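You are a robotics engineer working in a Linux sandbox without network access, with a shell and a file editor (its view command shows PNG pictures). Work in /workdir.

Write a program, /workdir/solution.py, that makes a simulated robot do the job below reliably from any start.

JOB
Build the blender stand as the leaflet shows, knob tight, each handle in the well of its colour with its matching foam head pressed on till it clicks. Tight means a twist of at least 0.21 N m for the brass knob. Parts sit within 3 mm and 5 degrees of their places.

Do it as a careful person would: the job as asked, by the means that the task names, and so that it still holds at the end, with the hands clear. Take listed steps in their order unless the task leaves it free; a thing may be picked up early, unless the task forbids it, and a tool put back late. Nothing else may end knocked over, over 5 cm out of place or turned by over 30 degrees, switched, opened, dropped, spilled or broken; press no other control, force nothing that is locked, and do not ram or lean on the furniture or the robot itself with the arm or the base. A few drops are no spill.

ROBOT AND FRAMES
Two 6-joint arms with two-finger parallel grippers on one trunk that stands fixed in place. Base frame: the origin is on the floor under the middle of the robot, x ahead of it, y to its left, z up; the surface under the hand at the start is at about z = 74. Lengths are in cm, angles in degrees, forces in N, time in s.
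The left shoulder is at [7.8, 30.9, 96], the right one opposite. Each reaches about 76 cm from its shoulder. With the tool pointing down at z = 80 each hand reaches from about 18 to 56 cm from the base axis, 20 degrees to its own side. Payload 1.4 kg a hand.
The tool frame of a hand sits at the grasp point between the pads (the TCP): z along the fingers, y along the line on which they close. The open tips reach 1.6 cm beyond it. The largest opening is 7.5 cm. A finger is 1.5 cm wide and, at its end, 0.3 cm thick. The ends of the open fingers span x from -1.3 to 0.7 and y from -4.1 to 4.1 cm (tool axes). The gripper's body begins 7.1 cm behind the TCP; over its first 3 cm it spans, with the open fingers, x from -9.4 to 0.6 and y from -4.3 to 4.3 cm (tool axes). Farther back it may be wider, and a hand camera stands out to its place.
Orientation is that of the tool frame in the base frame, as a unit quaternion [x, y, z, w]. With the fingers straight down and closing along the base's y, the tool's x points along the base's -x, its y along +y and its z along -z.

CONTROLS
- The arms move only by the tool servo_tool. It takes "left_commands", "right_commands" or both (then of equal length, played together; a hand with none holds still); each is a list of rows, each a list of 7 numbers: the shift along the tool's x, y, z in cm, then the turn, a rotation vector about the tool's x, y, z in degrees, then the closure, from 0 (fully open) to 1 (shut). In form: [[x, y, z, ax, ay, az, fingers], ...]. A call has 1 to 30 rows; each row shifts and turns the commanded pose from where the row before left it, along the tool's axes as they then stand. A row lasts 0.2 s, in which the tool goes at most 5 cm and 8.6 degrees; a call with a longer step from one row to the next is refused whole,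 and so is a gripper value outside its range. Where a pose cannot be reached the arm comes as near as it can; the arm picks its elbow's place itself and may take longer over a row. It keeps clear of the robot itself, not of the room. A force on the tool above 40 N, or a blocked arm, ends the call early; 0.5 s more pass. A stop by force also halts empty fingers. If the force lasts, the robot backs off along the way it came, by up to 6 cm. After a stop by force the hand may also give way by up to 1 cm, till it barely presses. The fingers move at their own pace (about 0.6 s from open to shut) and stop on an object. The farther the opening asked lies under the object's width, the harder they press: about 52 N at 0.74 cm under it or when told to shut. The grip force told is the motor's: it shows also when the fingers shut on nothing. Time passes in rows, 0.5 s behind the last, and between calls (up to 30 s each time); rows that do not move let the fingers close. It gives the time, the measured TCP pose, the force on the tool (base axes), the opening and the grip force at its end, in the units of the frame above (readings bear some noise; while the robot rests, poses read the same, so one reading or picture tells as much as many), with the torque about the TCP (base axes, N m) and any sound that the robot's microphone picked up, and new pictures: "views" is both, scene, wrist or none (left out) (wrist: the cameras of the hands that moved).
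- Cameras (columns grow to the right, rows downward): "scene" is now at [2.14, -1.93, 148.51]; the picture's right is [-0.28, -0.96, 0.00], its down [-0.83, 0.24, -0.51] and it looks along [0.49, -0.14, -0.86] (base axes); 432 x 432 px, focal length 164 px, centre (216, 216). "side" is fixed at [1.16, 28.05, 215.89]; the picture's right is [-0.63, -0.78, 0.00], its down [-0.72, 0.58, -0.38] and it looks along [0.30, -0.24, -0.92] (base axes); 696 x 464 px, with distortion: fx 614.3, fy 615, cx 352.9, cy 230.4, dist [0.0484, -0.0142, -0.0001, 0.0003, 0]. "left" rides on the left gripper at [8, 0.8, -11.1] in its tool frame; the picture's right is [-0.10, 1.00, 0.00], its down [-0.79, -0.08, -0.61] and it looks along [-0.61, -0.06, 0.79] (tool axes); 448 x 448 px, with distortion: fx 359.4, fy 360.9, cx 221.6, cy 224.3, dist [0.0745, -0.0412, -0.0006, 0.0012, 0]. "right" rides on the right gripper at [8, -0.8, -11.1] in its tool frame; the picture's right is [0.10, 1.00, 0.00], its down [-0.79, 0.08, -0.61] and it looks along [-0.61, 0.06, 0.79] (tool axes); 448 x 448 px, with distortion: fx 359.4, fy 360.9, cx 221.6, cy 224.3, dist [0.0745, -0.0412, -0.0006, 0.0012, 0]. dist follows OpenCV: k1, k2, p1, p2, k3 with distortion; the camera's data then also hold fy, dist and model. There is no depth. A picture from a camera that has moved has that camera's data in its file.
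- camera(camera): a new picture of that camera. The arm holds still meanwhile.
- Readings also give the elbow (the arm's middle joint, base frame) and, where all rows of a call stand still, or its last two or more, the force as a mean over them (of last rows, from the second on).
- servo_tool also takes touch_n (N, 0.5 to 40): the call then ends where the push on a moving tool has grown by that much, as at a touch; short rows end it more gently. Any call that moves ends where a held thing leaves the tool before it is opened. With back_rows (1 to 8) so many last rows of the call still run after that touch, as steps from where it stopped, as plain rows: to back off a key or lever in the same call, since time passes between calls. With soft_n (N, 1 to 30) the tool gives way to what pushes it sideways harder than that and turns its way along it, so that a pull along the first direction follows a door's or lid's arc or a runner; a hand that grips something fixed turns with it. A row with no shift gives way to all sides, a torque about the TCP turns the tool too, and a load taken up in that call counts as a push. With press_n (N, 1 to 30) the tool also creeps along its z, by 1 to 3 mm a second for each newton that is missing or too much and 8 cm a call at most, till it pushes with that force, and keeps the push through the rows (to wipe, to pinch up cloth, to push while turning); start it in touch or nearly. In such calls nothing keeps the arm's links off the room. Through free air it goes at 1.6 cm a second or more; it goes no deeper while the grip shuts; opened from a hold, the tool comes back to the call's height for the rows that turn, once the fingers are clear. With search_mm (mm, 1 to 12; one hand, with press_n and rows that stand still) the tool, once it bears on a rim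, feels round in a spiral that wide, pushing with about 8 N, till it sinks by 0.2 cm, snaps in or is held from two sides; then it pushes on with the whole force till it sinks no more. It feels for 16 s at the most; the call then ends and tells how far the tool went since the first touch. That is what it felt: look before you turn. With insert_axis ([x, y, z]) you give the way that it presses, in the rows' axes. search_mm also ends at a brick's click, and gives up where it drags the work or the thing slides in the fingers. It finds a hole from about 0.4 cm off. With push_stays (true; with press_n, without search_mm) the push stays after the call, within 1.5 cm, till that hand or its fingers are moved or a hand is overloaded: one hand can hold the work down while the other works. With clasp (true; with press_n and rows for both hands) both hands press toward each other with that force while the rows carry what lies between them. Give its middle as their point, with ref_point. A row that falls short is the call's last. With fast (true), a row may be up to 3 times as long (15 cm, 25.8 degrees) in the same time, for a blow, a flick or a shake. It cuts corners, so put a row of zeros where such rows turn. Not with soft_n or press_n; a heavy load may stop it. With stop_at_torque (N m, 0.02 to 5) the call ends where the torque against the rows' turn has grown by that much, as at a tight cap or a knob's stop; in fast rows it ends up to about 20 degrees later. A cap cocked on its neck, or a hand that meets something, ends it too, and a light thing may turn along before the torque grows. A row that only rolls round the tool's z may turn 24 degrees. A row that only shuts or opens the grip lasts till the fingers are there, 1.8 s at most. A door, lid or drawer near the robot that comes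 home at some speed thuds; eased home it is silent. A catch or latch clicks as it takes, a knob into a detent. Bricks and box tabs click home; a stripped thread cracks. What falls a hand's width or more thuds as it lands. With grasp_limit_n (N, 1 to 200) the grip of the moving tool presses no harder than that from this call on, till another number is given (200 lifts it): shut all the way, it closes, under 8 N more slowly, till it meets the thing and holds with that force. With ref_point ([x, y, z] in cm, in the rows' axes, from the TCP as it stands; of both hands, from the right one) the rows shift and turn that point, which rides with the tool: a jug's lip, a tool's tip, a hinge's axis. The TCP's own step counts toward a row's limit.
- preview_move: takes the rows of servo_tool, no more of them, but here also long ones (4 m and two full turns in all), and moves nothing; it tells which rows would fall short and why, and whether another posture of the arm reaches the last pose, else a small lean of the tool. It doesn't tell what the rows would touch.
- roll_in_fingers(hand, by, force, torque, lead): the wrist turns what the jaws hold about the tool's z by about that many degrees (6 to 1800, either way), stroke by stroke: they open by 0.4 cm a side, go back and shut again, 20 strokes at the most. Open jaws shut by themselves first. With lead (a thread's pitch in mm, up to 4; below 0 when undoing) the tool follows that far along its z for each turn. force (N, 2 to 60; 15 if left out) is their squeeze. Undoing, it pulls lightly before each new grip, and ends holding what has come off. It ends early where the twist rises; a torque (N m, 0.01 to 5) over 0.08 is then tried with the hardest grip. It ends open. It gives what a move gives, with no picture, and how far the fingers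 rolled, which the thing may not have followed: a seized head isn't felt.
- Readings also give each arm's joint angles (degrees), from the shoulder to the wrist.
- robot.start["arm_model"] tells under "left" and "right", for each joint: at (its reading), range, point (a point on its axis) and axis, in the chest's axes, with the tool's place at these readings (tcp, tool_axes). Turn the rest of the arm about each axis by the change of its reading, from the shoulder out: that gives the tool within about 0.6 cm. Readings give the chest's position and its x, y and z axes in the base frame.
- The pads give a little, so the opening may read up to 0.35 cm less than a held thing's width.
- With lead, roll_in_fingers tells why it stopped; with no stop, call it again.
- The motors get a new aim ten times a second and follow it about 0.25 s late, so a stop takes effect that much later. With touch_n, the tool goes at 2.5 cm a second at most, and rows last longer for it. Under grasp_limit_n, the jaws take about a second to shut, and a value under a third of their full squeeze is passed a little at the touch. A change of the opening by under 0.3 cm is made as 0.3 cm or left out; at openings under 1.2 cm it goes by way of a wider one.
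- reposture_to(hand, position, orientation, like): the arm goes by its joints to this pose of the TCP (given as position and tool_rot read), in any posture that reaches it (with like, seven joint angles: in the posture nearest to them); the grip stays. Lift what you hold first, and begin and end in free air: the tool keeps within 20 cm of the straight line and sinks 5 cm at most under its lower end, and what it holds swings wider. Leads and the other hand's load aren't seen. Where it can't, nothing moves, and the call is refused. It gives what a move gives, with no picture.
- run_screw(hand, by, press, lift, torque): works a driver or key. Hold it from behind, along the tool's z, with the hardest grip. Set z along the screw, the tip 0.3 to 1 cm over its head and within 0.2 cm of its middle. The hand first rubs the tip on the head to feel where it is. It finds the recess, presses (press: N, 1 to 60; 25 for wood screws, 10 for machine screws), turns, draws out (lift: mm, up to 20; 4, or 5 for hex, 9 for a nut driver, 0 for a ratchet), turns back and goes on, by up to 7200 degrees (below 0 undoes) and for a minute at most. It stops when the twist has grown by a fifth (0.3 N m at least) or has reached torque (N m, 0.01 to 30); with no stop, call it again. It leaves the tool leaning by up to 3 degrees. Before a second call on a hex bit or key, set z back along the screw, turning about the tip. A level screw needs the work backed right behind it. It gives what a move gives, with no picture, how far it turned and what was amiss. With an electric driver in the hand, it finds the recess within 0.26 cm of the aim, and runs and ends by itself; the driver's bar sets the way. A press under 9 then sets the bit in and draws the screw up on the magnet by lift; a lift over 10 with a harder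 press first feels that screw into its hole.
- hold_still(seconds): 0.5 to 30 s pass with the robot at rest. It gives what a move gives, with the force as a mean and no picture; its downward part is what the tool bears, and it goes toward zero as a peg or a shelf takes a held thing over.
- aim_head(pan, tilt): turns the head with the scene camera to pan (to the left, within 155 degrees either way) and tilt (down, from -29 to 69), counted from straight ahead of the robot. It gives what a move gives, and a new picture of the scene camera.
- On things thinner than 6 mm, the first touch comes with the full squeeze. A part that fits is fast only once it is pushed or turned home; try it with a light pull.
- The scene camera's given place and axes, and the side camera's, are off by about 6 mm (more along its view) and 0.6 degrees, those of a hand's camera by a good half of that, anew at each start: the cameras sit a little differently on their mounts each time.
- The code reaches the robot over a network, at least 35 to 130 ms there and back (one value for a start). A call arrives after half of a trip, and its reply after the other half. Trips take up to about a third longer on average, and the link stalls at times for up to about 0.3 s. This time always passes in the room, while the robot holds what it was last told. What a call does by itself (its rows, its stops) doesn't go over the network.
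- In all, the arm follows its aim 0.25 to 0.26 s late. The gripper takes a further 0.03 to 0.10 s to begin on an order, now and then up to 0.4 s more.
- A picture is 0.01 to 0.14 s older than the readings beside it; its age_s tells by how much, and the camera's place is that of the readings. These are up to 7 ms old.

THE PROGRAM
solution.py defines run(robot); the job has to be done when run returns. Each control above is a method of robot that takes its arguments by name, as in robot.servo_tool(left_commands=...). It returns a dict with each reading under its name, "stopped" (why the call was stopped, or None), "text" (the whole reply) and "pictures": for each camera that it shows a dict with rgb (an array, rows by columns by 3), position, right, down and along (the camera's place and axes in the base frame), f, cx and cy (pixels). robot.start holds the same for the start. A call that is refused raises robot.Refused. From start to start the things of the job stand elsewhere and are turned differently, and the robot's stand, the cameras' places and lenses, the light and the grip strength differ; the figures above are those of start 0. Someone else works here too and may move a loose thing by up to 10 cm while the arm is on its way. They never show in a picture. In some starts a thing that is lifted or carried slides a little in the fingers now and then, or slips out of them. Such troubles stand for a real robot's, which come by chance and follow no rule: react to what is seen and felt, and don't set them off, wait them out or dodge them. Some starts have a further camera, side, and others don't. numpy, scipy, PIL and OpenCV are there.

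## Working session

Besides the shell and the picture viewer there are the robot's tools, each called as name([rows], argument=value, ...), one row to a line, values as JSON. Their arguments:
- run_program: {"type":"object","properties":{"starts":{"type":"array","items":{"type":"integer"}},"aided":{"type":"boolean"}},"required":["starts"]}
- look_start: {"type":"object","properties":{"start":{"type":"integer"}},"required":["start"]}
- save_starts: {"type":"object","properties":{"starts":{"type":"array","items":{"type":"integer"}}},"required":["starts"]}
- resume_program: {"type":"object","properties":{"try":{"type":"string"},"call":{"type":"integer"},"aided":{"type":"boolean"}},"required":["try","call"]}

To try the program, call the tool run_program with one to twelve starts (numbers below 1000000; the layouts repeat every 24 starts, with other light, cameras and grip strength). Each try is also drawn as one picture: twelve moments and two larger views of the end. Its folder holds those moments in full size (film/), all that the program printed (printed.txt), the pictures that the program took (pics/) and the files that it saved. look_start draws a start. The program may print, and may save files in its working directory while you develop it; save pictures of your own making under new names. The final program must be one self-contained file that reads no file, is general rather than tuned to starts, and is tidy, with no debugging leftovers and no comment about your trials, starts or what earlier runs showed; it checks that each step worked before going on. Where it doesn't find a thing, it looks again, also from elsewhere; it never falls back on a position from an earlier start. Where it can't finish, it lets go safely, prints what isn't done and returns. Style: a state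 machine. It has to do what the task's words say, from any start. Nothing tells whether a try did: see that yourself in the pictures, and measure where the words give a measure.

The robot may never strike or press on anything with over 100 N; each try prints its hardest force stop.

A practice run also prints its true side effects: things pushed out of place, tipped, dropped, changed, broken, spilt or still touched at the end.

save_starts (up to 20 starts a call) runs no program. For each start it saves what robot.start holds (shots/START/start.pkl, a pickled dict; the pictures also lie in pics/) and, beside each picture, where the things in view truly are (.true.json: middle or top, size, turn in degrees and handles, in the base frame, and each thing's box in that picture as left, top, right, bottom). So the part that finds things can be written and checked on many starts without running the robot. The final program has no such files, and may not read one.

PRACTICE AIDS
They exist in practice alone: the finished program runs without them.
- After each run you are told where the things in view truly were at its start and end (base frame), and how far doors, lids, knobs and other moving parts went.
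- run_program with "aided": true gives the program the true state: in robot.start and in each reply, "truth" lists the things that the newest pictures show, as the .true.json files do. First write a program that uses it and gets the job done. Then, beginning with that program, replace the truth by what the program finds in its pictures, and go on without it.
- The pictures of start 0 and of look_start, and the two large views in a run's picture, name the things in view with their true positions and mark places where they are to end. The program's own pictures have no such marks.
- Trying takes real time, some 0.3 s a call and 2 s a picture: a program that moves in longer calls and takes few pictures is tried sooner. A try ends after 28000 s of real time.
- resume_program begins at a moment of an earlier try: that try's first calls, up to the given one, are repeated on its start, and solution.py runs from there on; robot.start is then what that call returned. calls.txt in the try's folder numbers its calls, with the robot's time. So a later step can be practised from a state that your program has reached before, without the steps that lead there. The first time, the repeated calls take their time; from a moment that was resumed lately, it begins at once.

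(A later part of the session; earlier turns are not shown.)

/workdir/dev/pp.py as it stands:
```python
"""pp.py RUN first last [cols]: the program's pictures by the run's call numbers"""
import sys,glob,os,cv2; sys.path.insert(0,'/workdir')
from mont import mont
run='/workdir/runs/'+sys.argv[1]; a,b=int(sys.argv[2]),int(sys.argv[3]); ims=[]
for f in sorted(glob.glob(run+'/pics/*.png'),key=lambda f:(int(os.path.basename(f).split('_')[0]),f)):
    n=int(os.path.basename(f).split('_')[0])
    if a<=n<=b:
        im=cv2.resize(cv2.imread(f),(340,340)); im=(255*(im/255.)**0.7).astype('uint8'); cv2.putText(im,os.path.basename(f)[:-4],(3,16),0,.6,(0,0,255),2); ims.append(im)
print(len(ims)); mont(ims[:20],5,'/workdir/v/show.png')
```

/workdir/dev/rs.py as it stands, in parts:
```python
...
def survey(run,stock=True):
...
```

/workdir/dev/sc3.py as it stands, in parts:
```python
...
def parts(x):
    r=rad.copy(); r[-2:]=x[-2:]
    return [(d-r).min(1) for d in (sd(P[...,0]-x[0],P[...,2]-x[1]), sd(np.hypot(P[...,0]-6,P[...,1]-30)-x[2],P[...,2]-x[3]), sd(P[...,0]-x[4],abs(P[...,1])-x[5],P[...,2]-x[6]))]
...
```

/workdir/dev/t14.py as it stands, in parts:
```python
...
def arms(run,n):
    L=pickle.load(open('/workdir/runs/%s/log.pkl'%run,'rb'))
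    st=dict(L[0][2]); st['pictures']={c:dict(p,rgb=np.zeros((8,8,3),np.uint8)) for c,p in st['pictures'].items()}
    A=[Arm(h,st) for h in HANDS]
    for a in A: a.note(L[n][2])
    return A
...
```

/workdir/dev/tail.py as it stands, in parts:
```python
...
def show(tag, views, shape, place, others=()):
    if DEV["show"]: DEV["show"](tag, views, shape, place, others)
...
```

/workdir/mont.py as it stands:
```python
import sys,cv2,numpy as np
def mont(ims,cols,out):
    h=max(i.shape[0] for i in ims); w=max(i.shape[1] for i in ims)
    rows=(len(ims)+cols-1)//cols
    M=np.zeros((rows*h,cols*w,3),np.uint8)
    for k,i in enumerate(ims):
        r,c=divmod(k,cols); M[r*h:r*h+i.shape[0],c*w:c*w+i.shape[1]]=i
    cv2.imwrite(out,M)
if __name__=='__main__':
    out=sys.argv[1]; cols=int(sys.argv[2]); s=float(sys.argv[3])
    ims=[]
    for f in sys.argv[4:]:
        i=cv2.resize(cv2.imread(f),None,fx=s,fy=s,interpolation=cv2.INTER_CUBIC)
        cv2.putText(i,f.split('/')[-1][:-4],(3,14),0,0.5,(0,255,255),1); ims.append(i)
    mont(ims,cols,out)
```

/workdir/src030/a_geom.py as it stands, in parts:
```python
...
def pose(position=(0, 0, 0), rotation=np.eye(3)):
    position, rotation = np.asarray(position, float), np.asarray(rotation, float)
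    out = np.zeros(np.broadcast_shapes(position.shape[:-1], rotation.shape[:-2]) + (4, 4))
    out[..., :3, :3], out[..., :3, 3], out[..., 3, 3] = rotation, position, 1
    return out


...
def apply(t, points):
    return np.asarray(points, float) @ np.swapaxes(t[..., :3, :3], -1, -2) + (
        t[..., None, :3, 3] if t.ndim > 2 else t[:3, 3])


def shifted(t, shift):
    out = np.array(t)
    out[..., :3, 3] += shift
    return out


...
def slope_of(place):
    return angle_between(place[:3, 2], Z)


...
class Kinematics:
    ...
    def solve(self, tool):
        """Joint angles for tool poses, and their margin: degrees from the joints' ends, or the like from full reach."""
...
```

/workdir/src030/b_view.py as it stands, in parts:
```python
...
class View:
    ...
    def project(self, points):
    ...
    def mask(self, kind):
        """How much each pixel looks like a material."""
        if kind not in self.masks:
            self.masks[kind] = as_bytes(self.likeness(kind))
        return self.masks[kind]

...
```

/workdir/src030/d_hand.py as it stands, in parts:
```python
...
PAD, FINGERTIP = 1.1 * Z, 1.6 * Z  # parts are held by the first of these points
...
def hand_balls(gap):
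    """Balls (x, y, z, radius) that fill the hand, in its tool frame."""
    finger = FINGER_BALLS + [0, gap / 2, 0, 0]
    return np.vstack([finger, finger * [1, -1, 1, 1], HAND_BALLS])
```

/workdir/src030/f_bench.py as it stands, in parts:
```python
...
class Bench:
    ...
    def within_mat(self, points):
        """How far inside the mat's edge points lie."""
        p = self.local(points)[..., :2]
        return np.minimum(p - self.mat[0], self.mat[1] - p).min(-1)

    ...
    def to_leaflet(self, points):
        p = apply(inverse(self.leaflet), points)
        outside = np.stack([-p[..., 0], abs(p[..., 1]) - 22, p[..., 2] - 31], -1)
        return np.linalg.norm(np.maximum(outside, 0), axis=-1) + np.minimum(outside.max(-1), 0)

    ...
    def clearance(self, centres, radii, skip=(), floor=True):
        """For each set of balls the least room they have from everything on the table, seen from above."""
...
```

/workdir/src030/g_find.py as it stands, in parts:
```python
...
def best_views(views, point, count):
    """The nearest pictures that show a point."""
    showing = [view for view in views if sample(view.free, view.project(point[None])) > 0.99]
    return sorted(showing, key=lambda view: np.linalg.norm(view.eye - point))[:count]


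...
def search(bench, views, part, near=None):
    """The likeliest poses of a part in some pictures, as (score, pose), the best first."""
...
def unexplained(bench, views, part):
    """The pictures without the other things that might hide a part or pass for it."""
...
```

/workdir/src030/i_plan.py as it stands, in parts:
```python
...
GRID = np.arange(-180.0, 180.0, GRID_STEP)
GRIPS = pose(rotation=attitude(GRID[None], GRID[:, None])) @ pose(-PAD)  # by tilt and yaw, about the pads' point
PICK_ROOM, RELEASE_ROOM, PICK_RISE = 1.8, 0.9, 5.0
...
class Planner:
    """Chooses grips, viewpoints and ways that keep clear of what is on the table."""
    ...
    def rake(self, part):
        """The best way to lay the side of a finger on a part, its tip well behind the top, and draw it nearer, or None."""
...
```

```bash
cd /workdir/dev; cat sv.py lib.py | head -80; cat > t70.py <<'E'
from rs import *
import pickle
rig,b,V=survey('030_start304')
P=Planner(rig,b); part=b.parts['orange head']; print(part.pose[:3,3], b.mat, b.within_mat(part.middle), b.to_leaflet(part.middle))
arm=rig.arms[1]
for h in (0.9,1.2,1.5):
  tools=part.pose@pose(h*Z)@GRIPS
  ang,m=arm.kinematics.solve(tools); m2=arm.kinematics.solve(shifted(tools,5*Z))[1]
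  balls=hand_balls(part.width+PICK_ROOM)
  for i,t in enumerate(GRID):
    if 50<=t<=90:
        j=m[i].argmax(); T=tools[i,j]
        room=b.clearance(apply(T[None],balls[:,:3]),balls[:,3],(part.name,))
        print(h,t,GRID[j],'margin %.1f %.1f'%(m[i,j],m2[i,j]),'room',room,ang[i,j].round(1))
c=P.rake(part); print(c.cost,(c.pose@c.grip)[:3,3],apply(c.pose@c.grip,FINGERTIP),arm.kinematics.solve(c.pose@c.grip))
print(arm.kinematics.limits)
E
OMP_NUM_THREADS=1 python3 t70.py 2>&1 | tail -50
```

```text
"""sv.py RUN: saves the survey views of a run"""
from replay import *
import lib
class Stop(BaseException): pass
def grab(run):
    def ts(bench,views):
        pickle.dump((bench.plate,[(v.rgb,v.gain,v.pose,v.focal,v.centre,v.dist,[([FINGERS[1],FINGERS[-1],RAIL].index(s),p) for s,p in v.hands]) for v in views]),open('/workdir/sv/%s.pk2'%run,'wb')); raise End()
    vars(lib)['take_stock']=ts; replay('/workdir/runs/'+run,10**9,10**9,quiet=True)
def views_of(run):
    B,V=pickle.load(open('/workdir/sv/%s.pk2'%run,'rb')); out=[]
    for rgb,gain,T,f,c,d,h in V:
        v=View(dict(rgb=rgb,right=T[:3,0],down=T[:3,1],along=T[:3,2],position=T[:3,3],f=f[0],fy=f[1],cx=c[0],cy=c[1],dist=d),gain)
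        v.hands=[([FINGERS[1],FINGERS[-1],RAIL][k],p) for k,p in h]; v.cover(v.hands); out.append(v)
    return B,out
if __name__=='__main__': grab(sys.argv[1])
import sys,pickle,time,os,glob; sys.path.insert(0,'/workdir/dev'); sys.path.insert(0,'/workdir')
for f in sorted(glob.glob('/workdir/'+os.environ.get('SRC','src')+'/*.py')): exec(compile(open(f).read(),f,'exec'))
from mont import mont
from truth import truth,PL
np.set_printoptions(precision=2,suppress=True,linewidth=170)
def rd(r,h): return pose(r[h+'_position'],Rotation.from_quat(r[h+'_tool_rot']).as_matrix())
SKIP,STOP,LAX=(),None,True

exec(compile(open('/workdir/dev/tail.py').read(),'tail.py','exec'))
def fat(d):
    v=View(d); v.hands=[([FINGERS[1],FINGERS[-1],RAIL,BACK_OF_HAND][k],p) for k,p in d['hands']]; v.cover(v.hands); return v
   0 found blue handle 0.73 [43.85 18.31 78.87] 0.00
   0 found purple handle 0.80 [50.16 32.38 78.87] 0.00
   0 found pink handle 0.86 [59.17 37.07 79.16] 0.00
   0 found yellow handle 0.88 [62.19 22.47 78.87] 0.00
   0 found green handle 0.80 [45.06 2.33 78.87] 0.00
   0 found spacer 0.83 [39.98 25.33 75.90] 0.00
   0 found knob 0.79 [67.66 24.08 75.63] 0.00
   0 found teal head 0.87 [47.74 -16.14 75.98] 0.00
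   0 found blue head 0.80 [43.73 -4.03 76.10] 0.00
   0 found purple head 0.75 [39.21 -22.07 75.25] 0.00
   0 found pink head 0.79 [44.18 -21.80 76.08] 0.00
   0 found red head 0.82 [40.17 2.54 75.80] 0.00
   0 found orange head 0.95 [73.39 -2.90 76.10] 0.00
   0 found yellow head 0.91 [51.44 -4.78 75.91] 0.00
   0 found green head 0.92 [50.00 -10.94 75.94] 0.00
   0 found sleeve 0.79 [72.69 24.55 76.70] 0.00
   0 found red handle 0.63 [74.53 33.51 78.36] 0.00
   0 found orange handle 0.67 [41.30 12.98 78.87] 0.00
[73.39 -2.9  74.95] [[-21.6 -34.4]
 [ 12.8  34. ]] 0.2027435348492972 5.1143154063338265
0.9 50.0 20.0 margin -12.2 -12.9 room [0.76] [22.2 90.7 13.8 25.6  1.7  1.4]
0.9 55.0 20.0 margin -5.8 -5.9 room [0.35] [22.3 92.3 13.8 18.9  1.9  1.3]
0.9 60.0 20.0 margin -0.2 0.3 room [-1.] [22.3 87.2 28.1  4.7  2.   1.2]
0.9 65.0 20.0 margin 4.5 5.8 room [-2.35] [22.4 82.4 42.3 -9.7  2.1  1. ]
0.9 70.0 20.0 margin 8.3 10.3 room [-3.67] [ 22.4  81.1  49.7 -20.9   2.3   0.8]
0.9 75.0 20.0 margin 11.0 13.8 room [-4.97] [ 22.4  81.4  54.3 -30.7   2.4   0.6]
0.9 80.0 20.0 margin 12.5 16.3 room [-6.23] [ 22.5  82.8  56.7 -39.5   2.4   0.4]
0.9 85.0 20.0 margin 12.9 17.5 room [-7.44] [ 22.5  85.2  57.2 -47.4   2.5   0.2]
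0.9 90.0 20.0 margin 12.0 17.6 room [-8.6] [ 22.5  88.5  56.  -54.4   2.5   0. ]
1.2 50.0 20.0 margin -12.2 -13.0 room [1.06] [22.2 90.3 13.8 25.9  1.7  1.4]
1.2 55.0 20.0 margin -5.8 -6.0 room [0.65] [22.3 92.  13.8 19.3  1.9  1.3]
1.2 60.0 20.0 margin -0.1 0.3 room [-0.7] [22.3 86.7 28.5  4.8  2.   1.2]
1.2 65.0 20.0 margin 4.7 5.8 room [-2.05] [22.4 82.  42.5 -9.5  2.1  1. ]
1.2 70.0 20.0 margin 8.5 10.4 room [-3.37] [ 22.4  80.6  50.1 -20.7   2.3   0.8]
1.2 75.0 20.0 margin 11.2 13.9 room [-4.67] [ 22.4  80.9  54.6 -30.5   2.4   0.6]
1.2 80.0 20.0 margin 12.8 16.4 room [-5.93] [ 22.5  82.3  57.1 -39.4   2.4   0.4]
1.2 85.0 20.0 margin 13.2 17.8 room [-7.14] [ 22.5  84.6  57.7 -47.4   2.5   0.2]
1.2 90.0 20.0 margin 12.4 17.9 room [-8.3] [ 22.5  87.9  56.6 -54.4   2.5   0. ]
1.5 50.0 20.0 margin -12.2 -13.1 room [1.36] [22.2 90.  13.8 26.2  1.7  1.4]
1.5 55.0 20.0 margin -5.7 -6.1 room [0.95] [22.3 91.7 13.8 19.6  1.9  1.3]
1.5 60.0 20.0 margin -0.0 0.2 room [-0.4] [22.3 86.2 28.8  5.   2.   1.2]
1.5 65.0 20.0 margin 4.8 5.8 room [-1.75] [22.4 81.5 42.8 -9.3  2.1  1. ]
1.5 70.0 20.0 margin 8.6 10.4 room [-3.07] [ 22.4  80.1  50.4 -20.5   2.3   0.8]
1.5 75.0 20.0 margin 11.4 14.0 room [-4.37] [ 22.4  80.4  55.  -30.3   2.4   0.6]
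1.5 80.0 20.0 margin 13.1 16.6 room [-5.63] [ 22.5  81.7  57.5 -39.2   2.4   0.4]
1.5 85.0 20.0 margin 13.5 18.0 room [-6.84] [ 22.5  84.1  58.2 -47.3   2.5   0.2]
1.5 90.0 20.0 margin 12.8 18.2 room [-8.] [ 22.5  87.2  57.1 -54.4   2.5   0. ]
10.801661591395955 [73.6  -2.86 78.05] [74.96 -2.57 77.25] (array([20.05, 82.24, 43.57, -5.56,  7.05, 94.1 ]), np.float64(5.145567713333276))
[[-145.78  -86.03    3.4   -86.95  -86.65 -114.68]
 [ 172.22  116.97  173.4    86.05   86.35  118.32]]
```

```bash
cd /workdir/dev; cat t66.py; cat > t71.py <<'E'
from rs import *
import pickle
rig,b,V=survey('030_start311')
part=b.parts['orange handle']; part.pose=None
U=unexplained(b,V,part)
for s,p in search(b,U,part)[:8]: print(round(s,2),apply(p,part.height/2*Z),slope_of(p),b.within_mat(p[:3,3]))
ims=[]
for v in best_views(U,np.array([25.2,16.1,79]),8):
    c=v.project(np.array([[24,20,78.]]))[0]
    im=cv2.cvtColor(v.rgb,cv2.COLOR_RGB2BGR).copy(); m=v.mask('orange')
    ims+= [cv2.resize(im,(400,400)),cv2.resize(cv2.cvtColor(m,cv2.COLOR_GRAY2BGR),(400,400))]
mont(ims[:12],4,'/workdir/v/show.png')
E
OMP_NUM_THREADS=1 python3 t71.py 2>&1 | tail -34
```

```text
from sv import *
import lib
B,V=views_of(sys.argv[1]); name=sys.argv[2]
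bench=Bench(B); take_stock(bench,V)
part=bench.parts[name]; part.pose=None
U=unexplained(bench,V,part)
print('mat',bench.mat,'leaflet',bench.leaflet[:3,3])
for s in seeds(bench,U,part): print('seed',s, search_at(bench,U,part,s,[0]))
for sc,pl in search(bench,U,part)[:8]: print(round(sc,2),pl[:3,3],slope_of(pl))
if len(sys.argv)>3:
    p=np.array([float(a) for a in sys.argv[3:6]]); r=search_at(bench,U,part,p,[0]); print('at truth',r, bench.to_leaflet(r[1]+Z*4))
    for v in best_views(U,r[1]+4*Z,6): print(v.eye, likeness_in(v,part,r[1][None],r[2][None]))
plate [45.54 -8.23 76.6 ] -1.9078782326821002 [array([-1.96,  0.39,  0.26, -2.1 , -1.06, -0.74]), array([-2.39,  0.61,  0.18,  2.98, -0.37,  1.96])]
   0 rack [-6.00 22.40 0.40] 0.30
   0 rack [-15.60 22.80 0.40] 0.25
   0 found disc 0.91 [48.01 -31.85 76.15] 0.00
   0 found blue handle 0.75 [42.38 6.38 79.11] 0.00
   0 found pink handle 0.77 [44.65 17.71 79.04] 0.00
   0 found yellow handle 0.88 [31.48 0.00 79.11] 0.00
   0 found spacer 0.82 [51.46 8.84 76.43] 0.00
   0 found knob 0.88 [36.78 7.35 75.85] 0.00
   0 found teal head 0.86 [32.86 -27.12 75.93] 0.00
   0 found blue head 0.91 [24.34 -20.69 75.84] 0.00
   0 found purple head 0.80 [40.54 -43.01 75.72] 0.00
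   0 found pink head 0.83 [27.41 -38.60 75.80] 0.00
   0 found red head 0.90 [32.53 -41.92 75.87] 0.00
   0 found orange head 0.88 [27.12 -13.00 75.80] 0.00
   0 found yellow head 0.82 [33.20 -21.08 76.09] 0.00
   0 found green head 0.89 [27.75 -26.26 75.92] 0.00
   0 found sleeve 0.73 [58.56 9.57 76.58] 0.00
   0 found teal handle 0.64 [25.75 0.76 79.17] 0.00
   0 found purple handle 0.63 [25.87 9.39 79.17] 0.00
   0 found red handle 0.69 [27.67 -4.67 79.17] 0.00
   0 found orange handle 0.56 [21.57 25.55 74.96] 84.07
   0 found green handle 0.60 [59.87 -0.48 78.27] 0.00
0.56 [21.57 25.55 74.96] 84.06894504247947 -1.6960977462689044
0.53 [25.56 15.36 79.02] 0.0 0.8501856751254095
0.53 [25.58 15.36 79.01] 0.0 0.8697096665269619
0.43 [20.75 26.64 75.23] 88.05037891600313 -6.514382795443947
0.35 [22.24 23.94 75.59] 98.04163877985131 -3.6969697182717383
0.33 [27.92 14.95 78.29] 47.91806317670128 6.337394643256147
0.22 [21.87 25.39 78.22] 0.0 -3.1735876580892928
0.11 [24.08 19.72 78.22] 0.0 -0.7735876580892977
```

View /workdir/v/show.png

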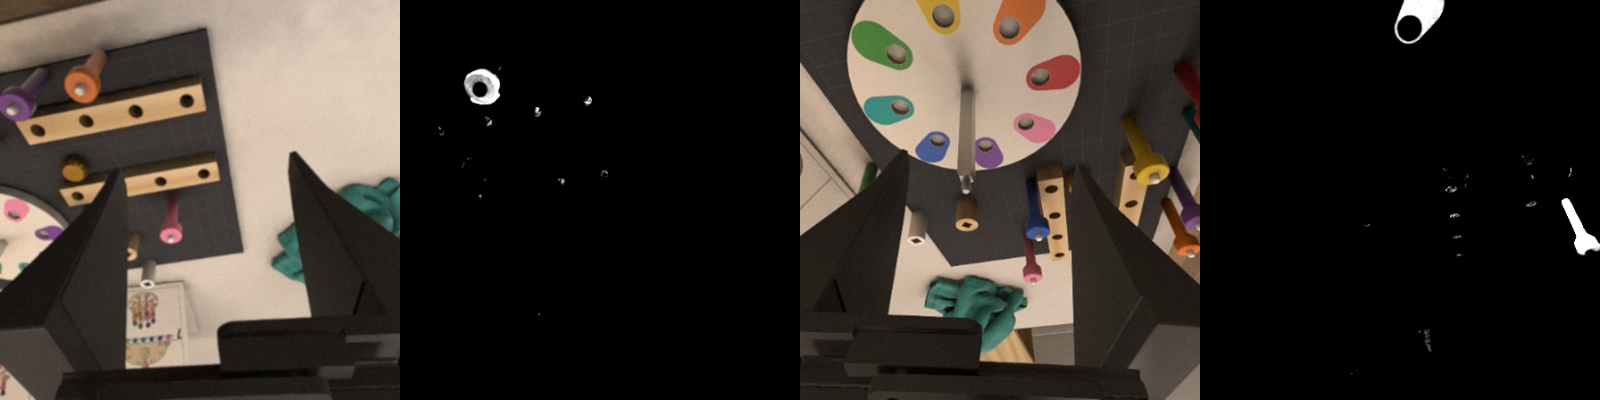

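```bash
cd /workdir; grep -n reposture runs/030_start304/calls.txt; grep -n reposture runs/030_start303/calls.txt; cat runs/030_start303/printed.txt; ls runs/030_start303/pics | grep png | sort -n | tr '\n' ' ' | cut -c1-2600; echo;  ls runs/030_start304/pics | grep png | sort -n | tr '\n' ' ' | cut -c1-3000
```

```text
1:1 0.8 s reposture_to
3:3 3.8 s reposture_to
592:592 1163.3 s reposture_to
645:645 1229.6 s reposture_to
1144:1144 2146.7 s reposture_to
1:1 0.8 s reposture_to
3:3 4.3 s reposture_to
125:125 231.3 s reposture_to
Trouble: the right arm was stopped (stopped in row 6 (right hand): the held thing left the tool; the commanded pose is now the measured one).
Trouble: the fingers missed the knob.
Trouble: the knob is nowhere to be seen.
Trouble: the knob is nowhere to be seen.
Trouble: the knob isn't where it was.
Trouble: the knob isn't where it was.
Trouble: the knob isn't where it was.
Trouble: the hand met something on its way to the knob.
Not done: knob, teal handle, blue handle, purple handle, pink handle, red handle, orange handle, yellow handle, green handle, teal head, blue head, purple head, pink head, red head, orange head, yellow head, green head.
000_left.png 000_right.png 000_scene.png 000_side.png 006_scene.png 008_left.png 011_left.png 013_left.png 016_left.png 018_left.png 021_left.png 023_left.png 026_left.png 028_left.png 030_left.png 033_left.png 035_left.png 039_right.png 042_right.png 044_right.png 047_right.png 049_right.png 052_right.png 054_right.png 057_right.png 059_right.png 062_right.png 064_right.png 066_right.png 071_left.png 074_left.png 078_left.png 087_left.png 093_left.png 093_right.png 099_left.png 099_right.png 132_left.png 132_right.png 136_right.png 138_right.png 142_right.png 154_right.png 157_right.png 159_right.png 161_right.png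 164_right.png 167_right.png 176_right.png 181_left.png 181_right.png 185_left.png 185_right.png 211_left.png 211_right.png 215_left.png 217_left.png 220_left.png 229_left.png 234_left.png 234_right.png 240_left.png 240_right.png 260_left.png 260_right.png 264_left.png 266_left.png 268_left.png 271_left.png 274_left.png 282_left.png 300_left.png 303_left.png 306_left.png 314_left.png 331_left.png 333_left.png 338_right.png 346_right.png 351_left.png 351_right.png 355_left.png 355_right.png 492_right.png 495_right.png 497_right.png 499_right.png 501_right.png 503_right.png 505_right.png 507_right.png 509_right.png 511_right.png 513_right.png 515_right.png 517_right.png 521_left.png 523_left.png 525_left.png 527_left.png 529_left.png 531_left.png 533_left.png 536_right.png 538_right.png 540_right.png 542_right.png 544_right.png 546_right.png 548_right.png 551_right.png 553_right.png 555_right.png 557_right.png 559_right.png 561_right.png 563_right.png 565_right.png 567_right.png 569_right.png 571_right.png 574_left.png 576_left.png 579_left.png 581_left.png 583_left.png 585_left.png 587_left.png 590_right.png 592_right.png 594_right.png 596_right.png 598_right.png 600_right.png 602_right.png 604_right.png 606_right.png 608_right.png 610_right.png 613_right.png 615_right.png 617_right.png 619_right.png 621_right.png 623_right.png 625_right.png 628_right.png 630_right.png 632_right.png 635_right.png 637_right.png 640_right.png 643_right.png 645_right.png 647_right.png 649_right.png 651_right.png 653_right.png 655_right.png 657_right.png 660_right.png 

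000_left.png 000_right.png 000_scene.png 000_side.png 006_scene.png 008_left.png 011_left.png 013_left.png 016_left.png 018_left.png 021_left.png 023_left.png 026_left.png 028_left.png 030_left.png 033_left.png 035_left.png 039_right.png 042_right.png 044_right.png 047_right.png 049_right.png 052_right.png 054_right.png 057_right.png 059_right.png 061_right.png 064_right.png 066_right.png 069_right.png 071_right.png 075_right.png 094_right.png 096_right.png 098_right.png 100_right.png 103_right.png 107_right.png 124_right.png 127_right.png 129_right.png 131_right.png 133_right.png 137_right.png 154_right.png 156_right.png 158_right.png 161_right.png 163_right.png 167_right.png 183_right.png 186_right.png 188_right.png 191_left.png 194_left.png 196_left.png 198_left.png 200_left.png 203_left.png 205_left.png 207_left.png 209_left.png 211_left.png 213_left.png 217_right.png 219_right.png 221_right.png 223_right.png 225_right.png 227_right.png 230_right.png 233_left.png 235_left.png 238_left.png 240_left.png 243_left.png 252_left.png 257_left.png 257_right.png 262_left.png 262_right.png 293_left.png 293_right.png 297_right.png 299_right.png 302_right.png 310_right.png 315_left.png 315_right.png 320_left.png 320_right.png 345_left.png 345_right.png 349_left.png 351_left.png 354_left.png 362_left.png 368_left.png 368_right.png 374_left.png 374_right.png 396_left.png 396_right.png 399_left.png 401_left.png 403_left.png 406_left.png 409_left.png 418_left.png 436_left.png 438_left.png 441_left.png 449_left.png 454_left.png 454_right.png 459_left.png 459_right.png 715_left.png 715_right.png 717_left.png 719_left.png 722_left.png 730_left.png 737_left.png 737_right.png 742_left.png 742_right.png 767_left.png 767_right.png 770_left.png 772_left.png 777_right.png 786_right.png 791_left.png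 791_right.png 797_left.png 797_right.png 824_left.png 824_right.png 827_left.png 829_left.png 832_left.png 840_left.png 845_left.png 845_right.png 850_left.png 850_right.png 875_left.png 875_right.png 878_left.png 880_left.png 883_left.png 891_left.png 896_left.png 896_right.png 902_left.png 902_right.png 925_left.png 925_right.png 928_left.png 930_left.png 933_left.png 941_left.png 948_left.png 948_right.png 952_left.png 952_right.png 977_left.png 977_right.png 980_left.png 982_left.png 985_left.png 994_left.png 1000_left.png 1000_right.png 1003_left.png 1003_right.png 1027_left.png 1027_right.png 1030_left.png 1032_left.png 1035_left.png 1043_left.png 1049_left.png 1049_right.png 1053_left.png 1053_right.png 1077_left.png 1077_right.png 1080_left.png 1082_left.png 1085_left.png 1093_left.png 1098_left.png 1098_right.png 1103_left.png 1103_right.png 1127_left.png 1127_right.png 1130_right.png 1132_right.png 1137_left.png 1145_left.png 1151_left.png 1151_right.png 1154_left.png 1154_right.png 1164_left.png 1164_right.png 1167_left.png 1167_right.png 1178_left.png 1178_right.png 1181_left.png 1181_right.png 1193_left.png 1193_right.png 1204_left.png 1204_right.png 1213_left
```

```bash
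cd /workdir; sed -n 1125,1150p runs/030_start304/calls.txt | tr '\n' ';'; python3 dev/pp.py 030_start304 1130 1246
```

```text
1125 2115.2 s servo_tool;1126 2116.5 s servo_tool;1127 2117.3 s servo_tool;1128 2122.1 s servo_tool;1129 2123.5 s servo_tool;1130 2124.7 s servo_tool;1131 2125.9 s servo_tool;1132 2127.1 s servo_tool;1133 2128.3 s servo_tool;1134 2129.6 s servo_tool;1135 2130.8 s servo_tool;1136 2132.0 s servo_tool;1137 2133.2 s servo_tool;1138 2134.0 s servo_tool;1139 2141.0 s servo_tool;1140 2142.2 s servo_tool;1141 2143.4 s servo_tool;1142 2144.7 s servo_tool;1143 2145.9 s servo_tool;1144 2146.7 s reposture_to;1145 2148.9 s servo_tool;1146 2150.3 s servo_tool;1147 2151.2 s servo_tool;1148 2157.4 s servo_tool;1149 2162.4 s servo_tool;1150 2163.8 s servo_tool;26
```

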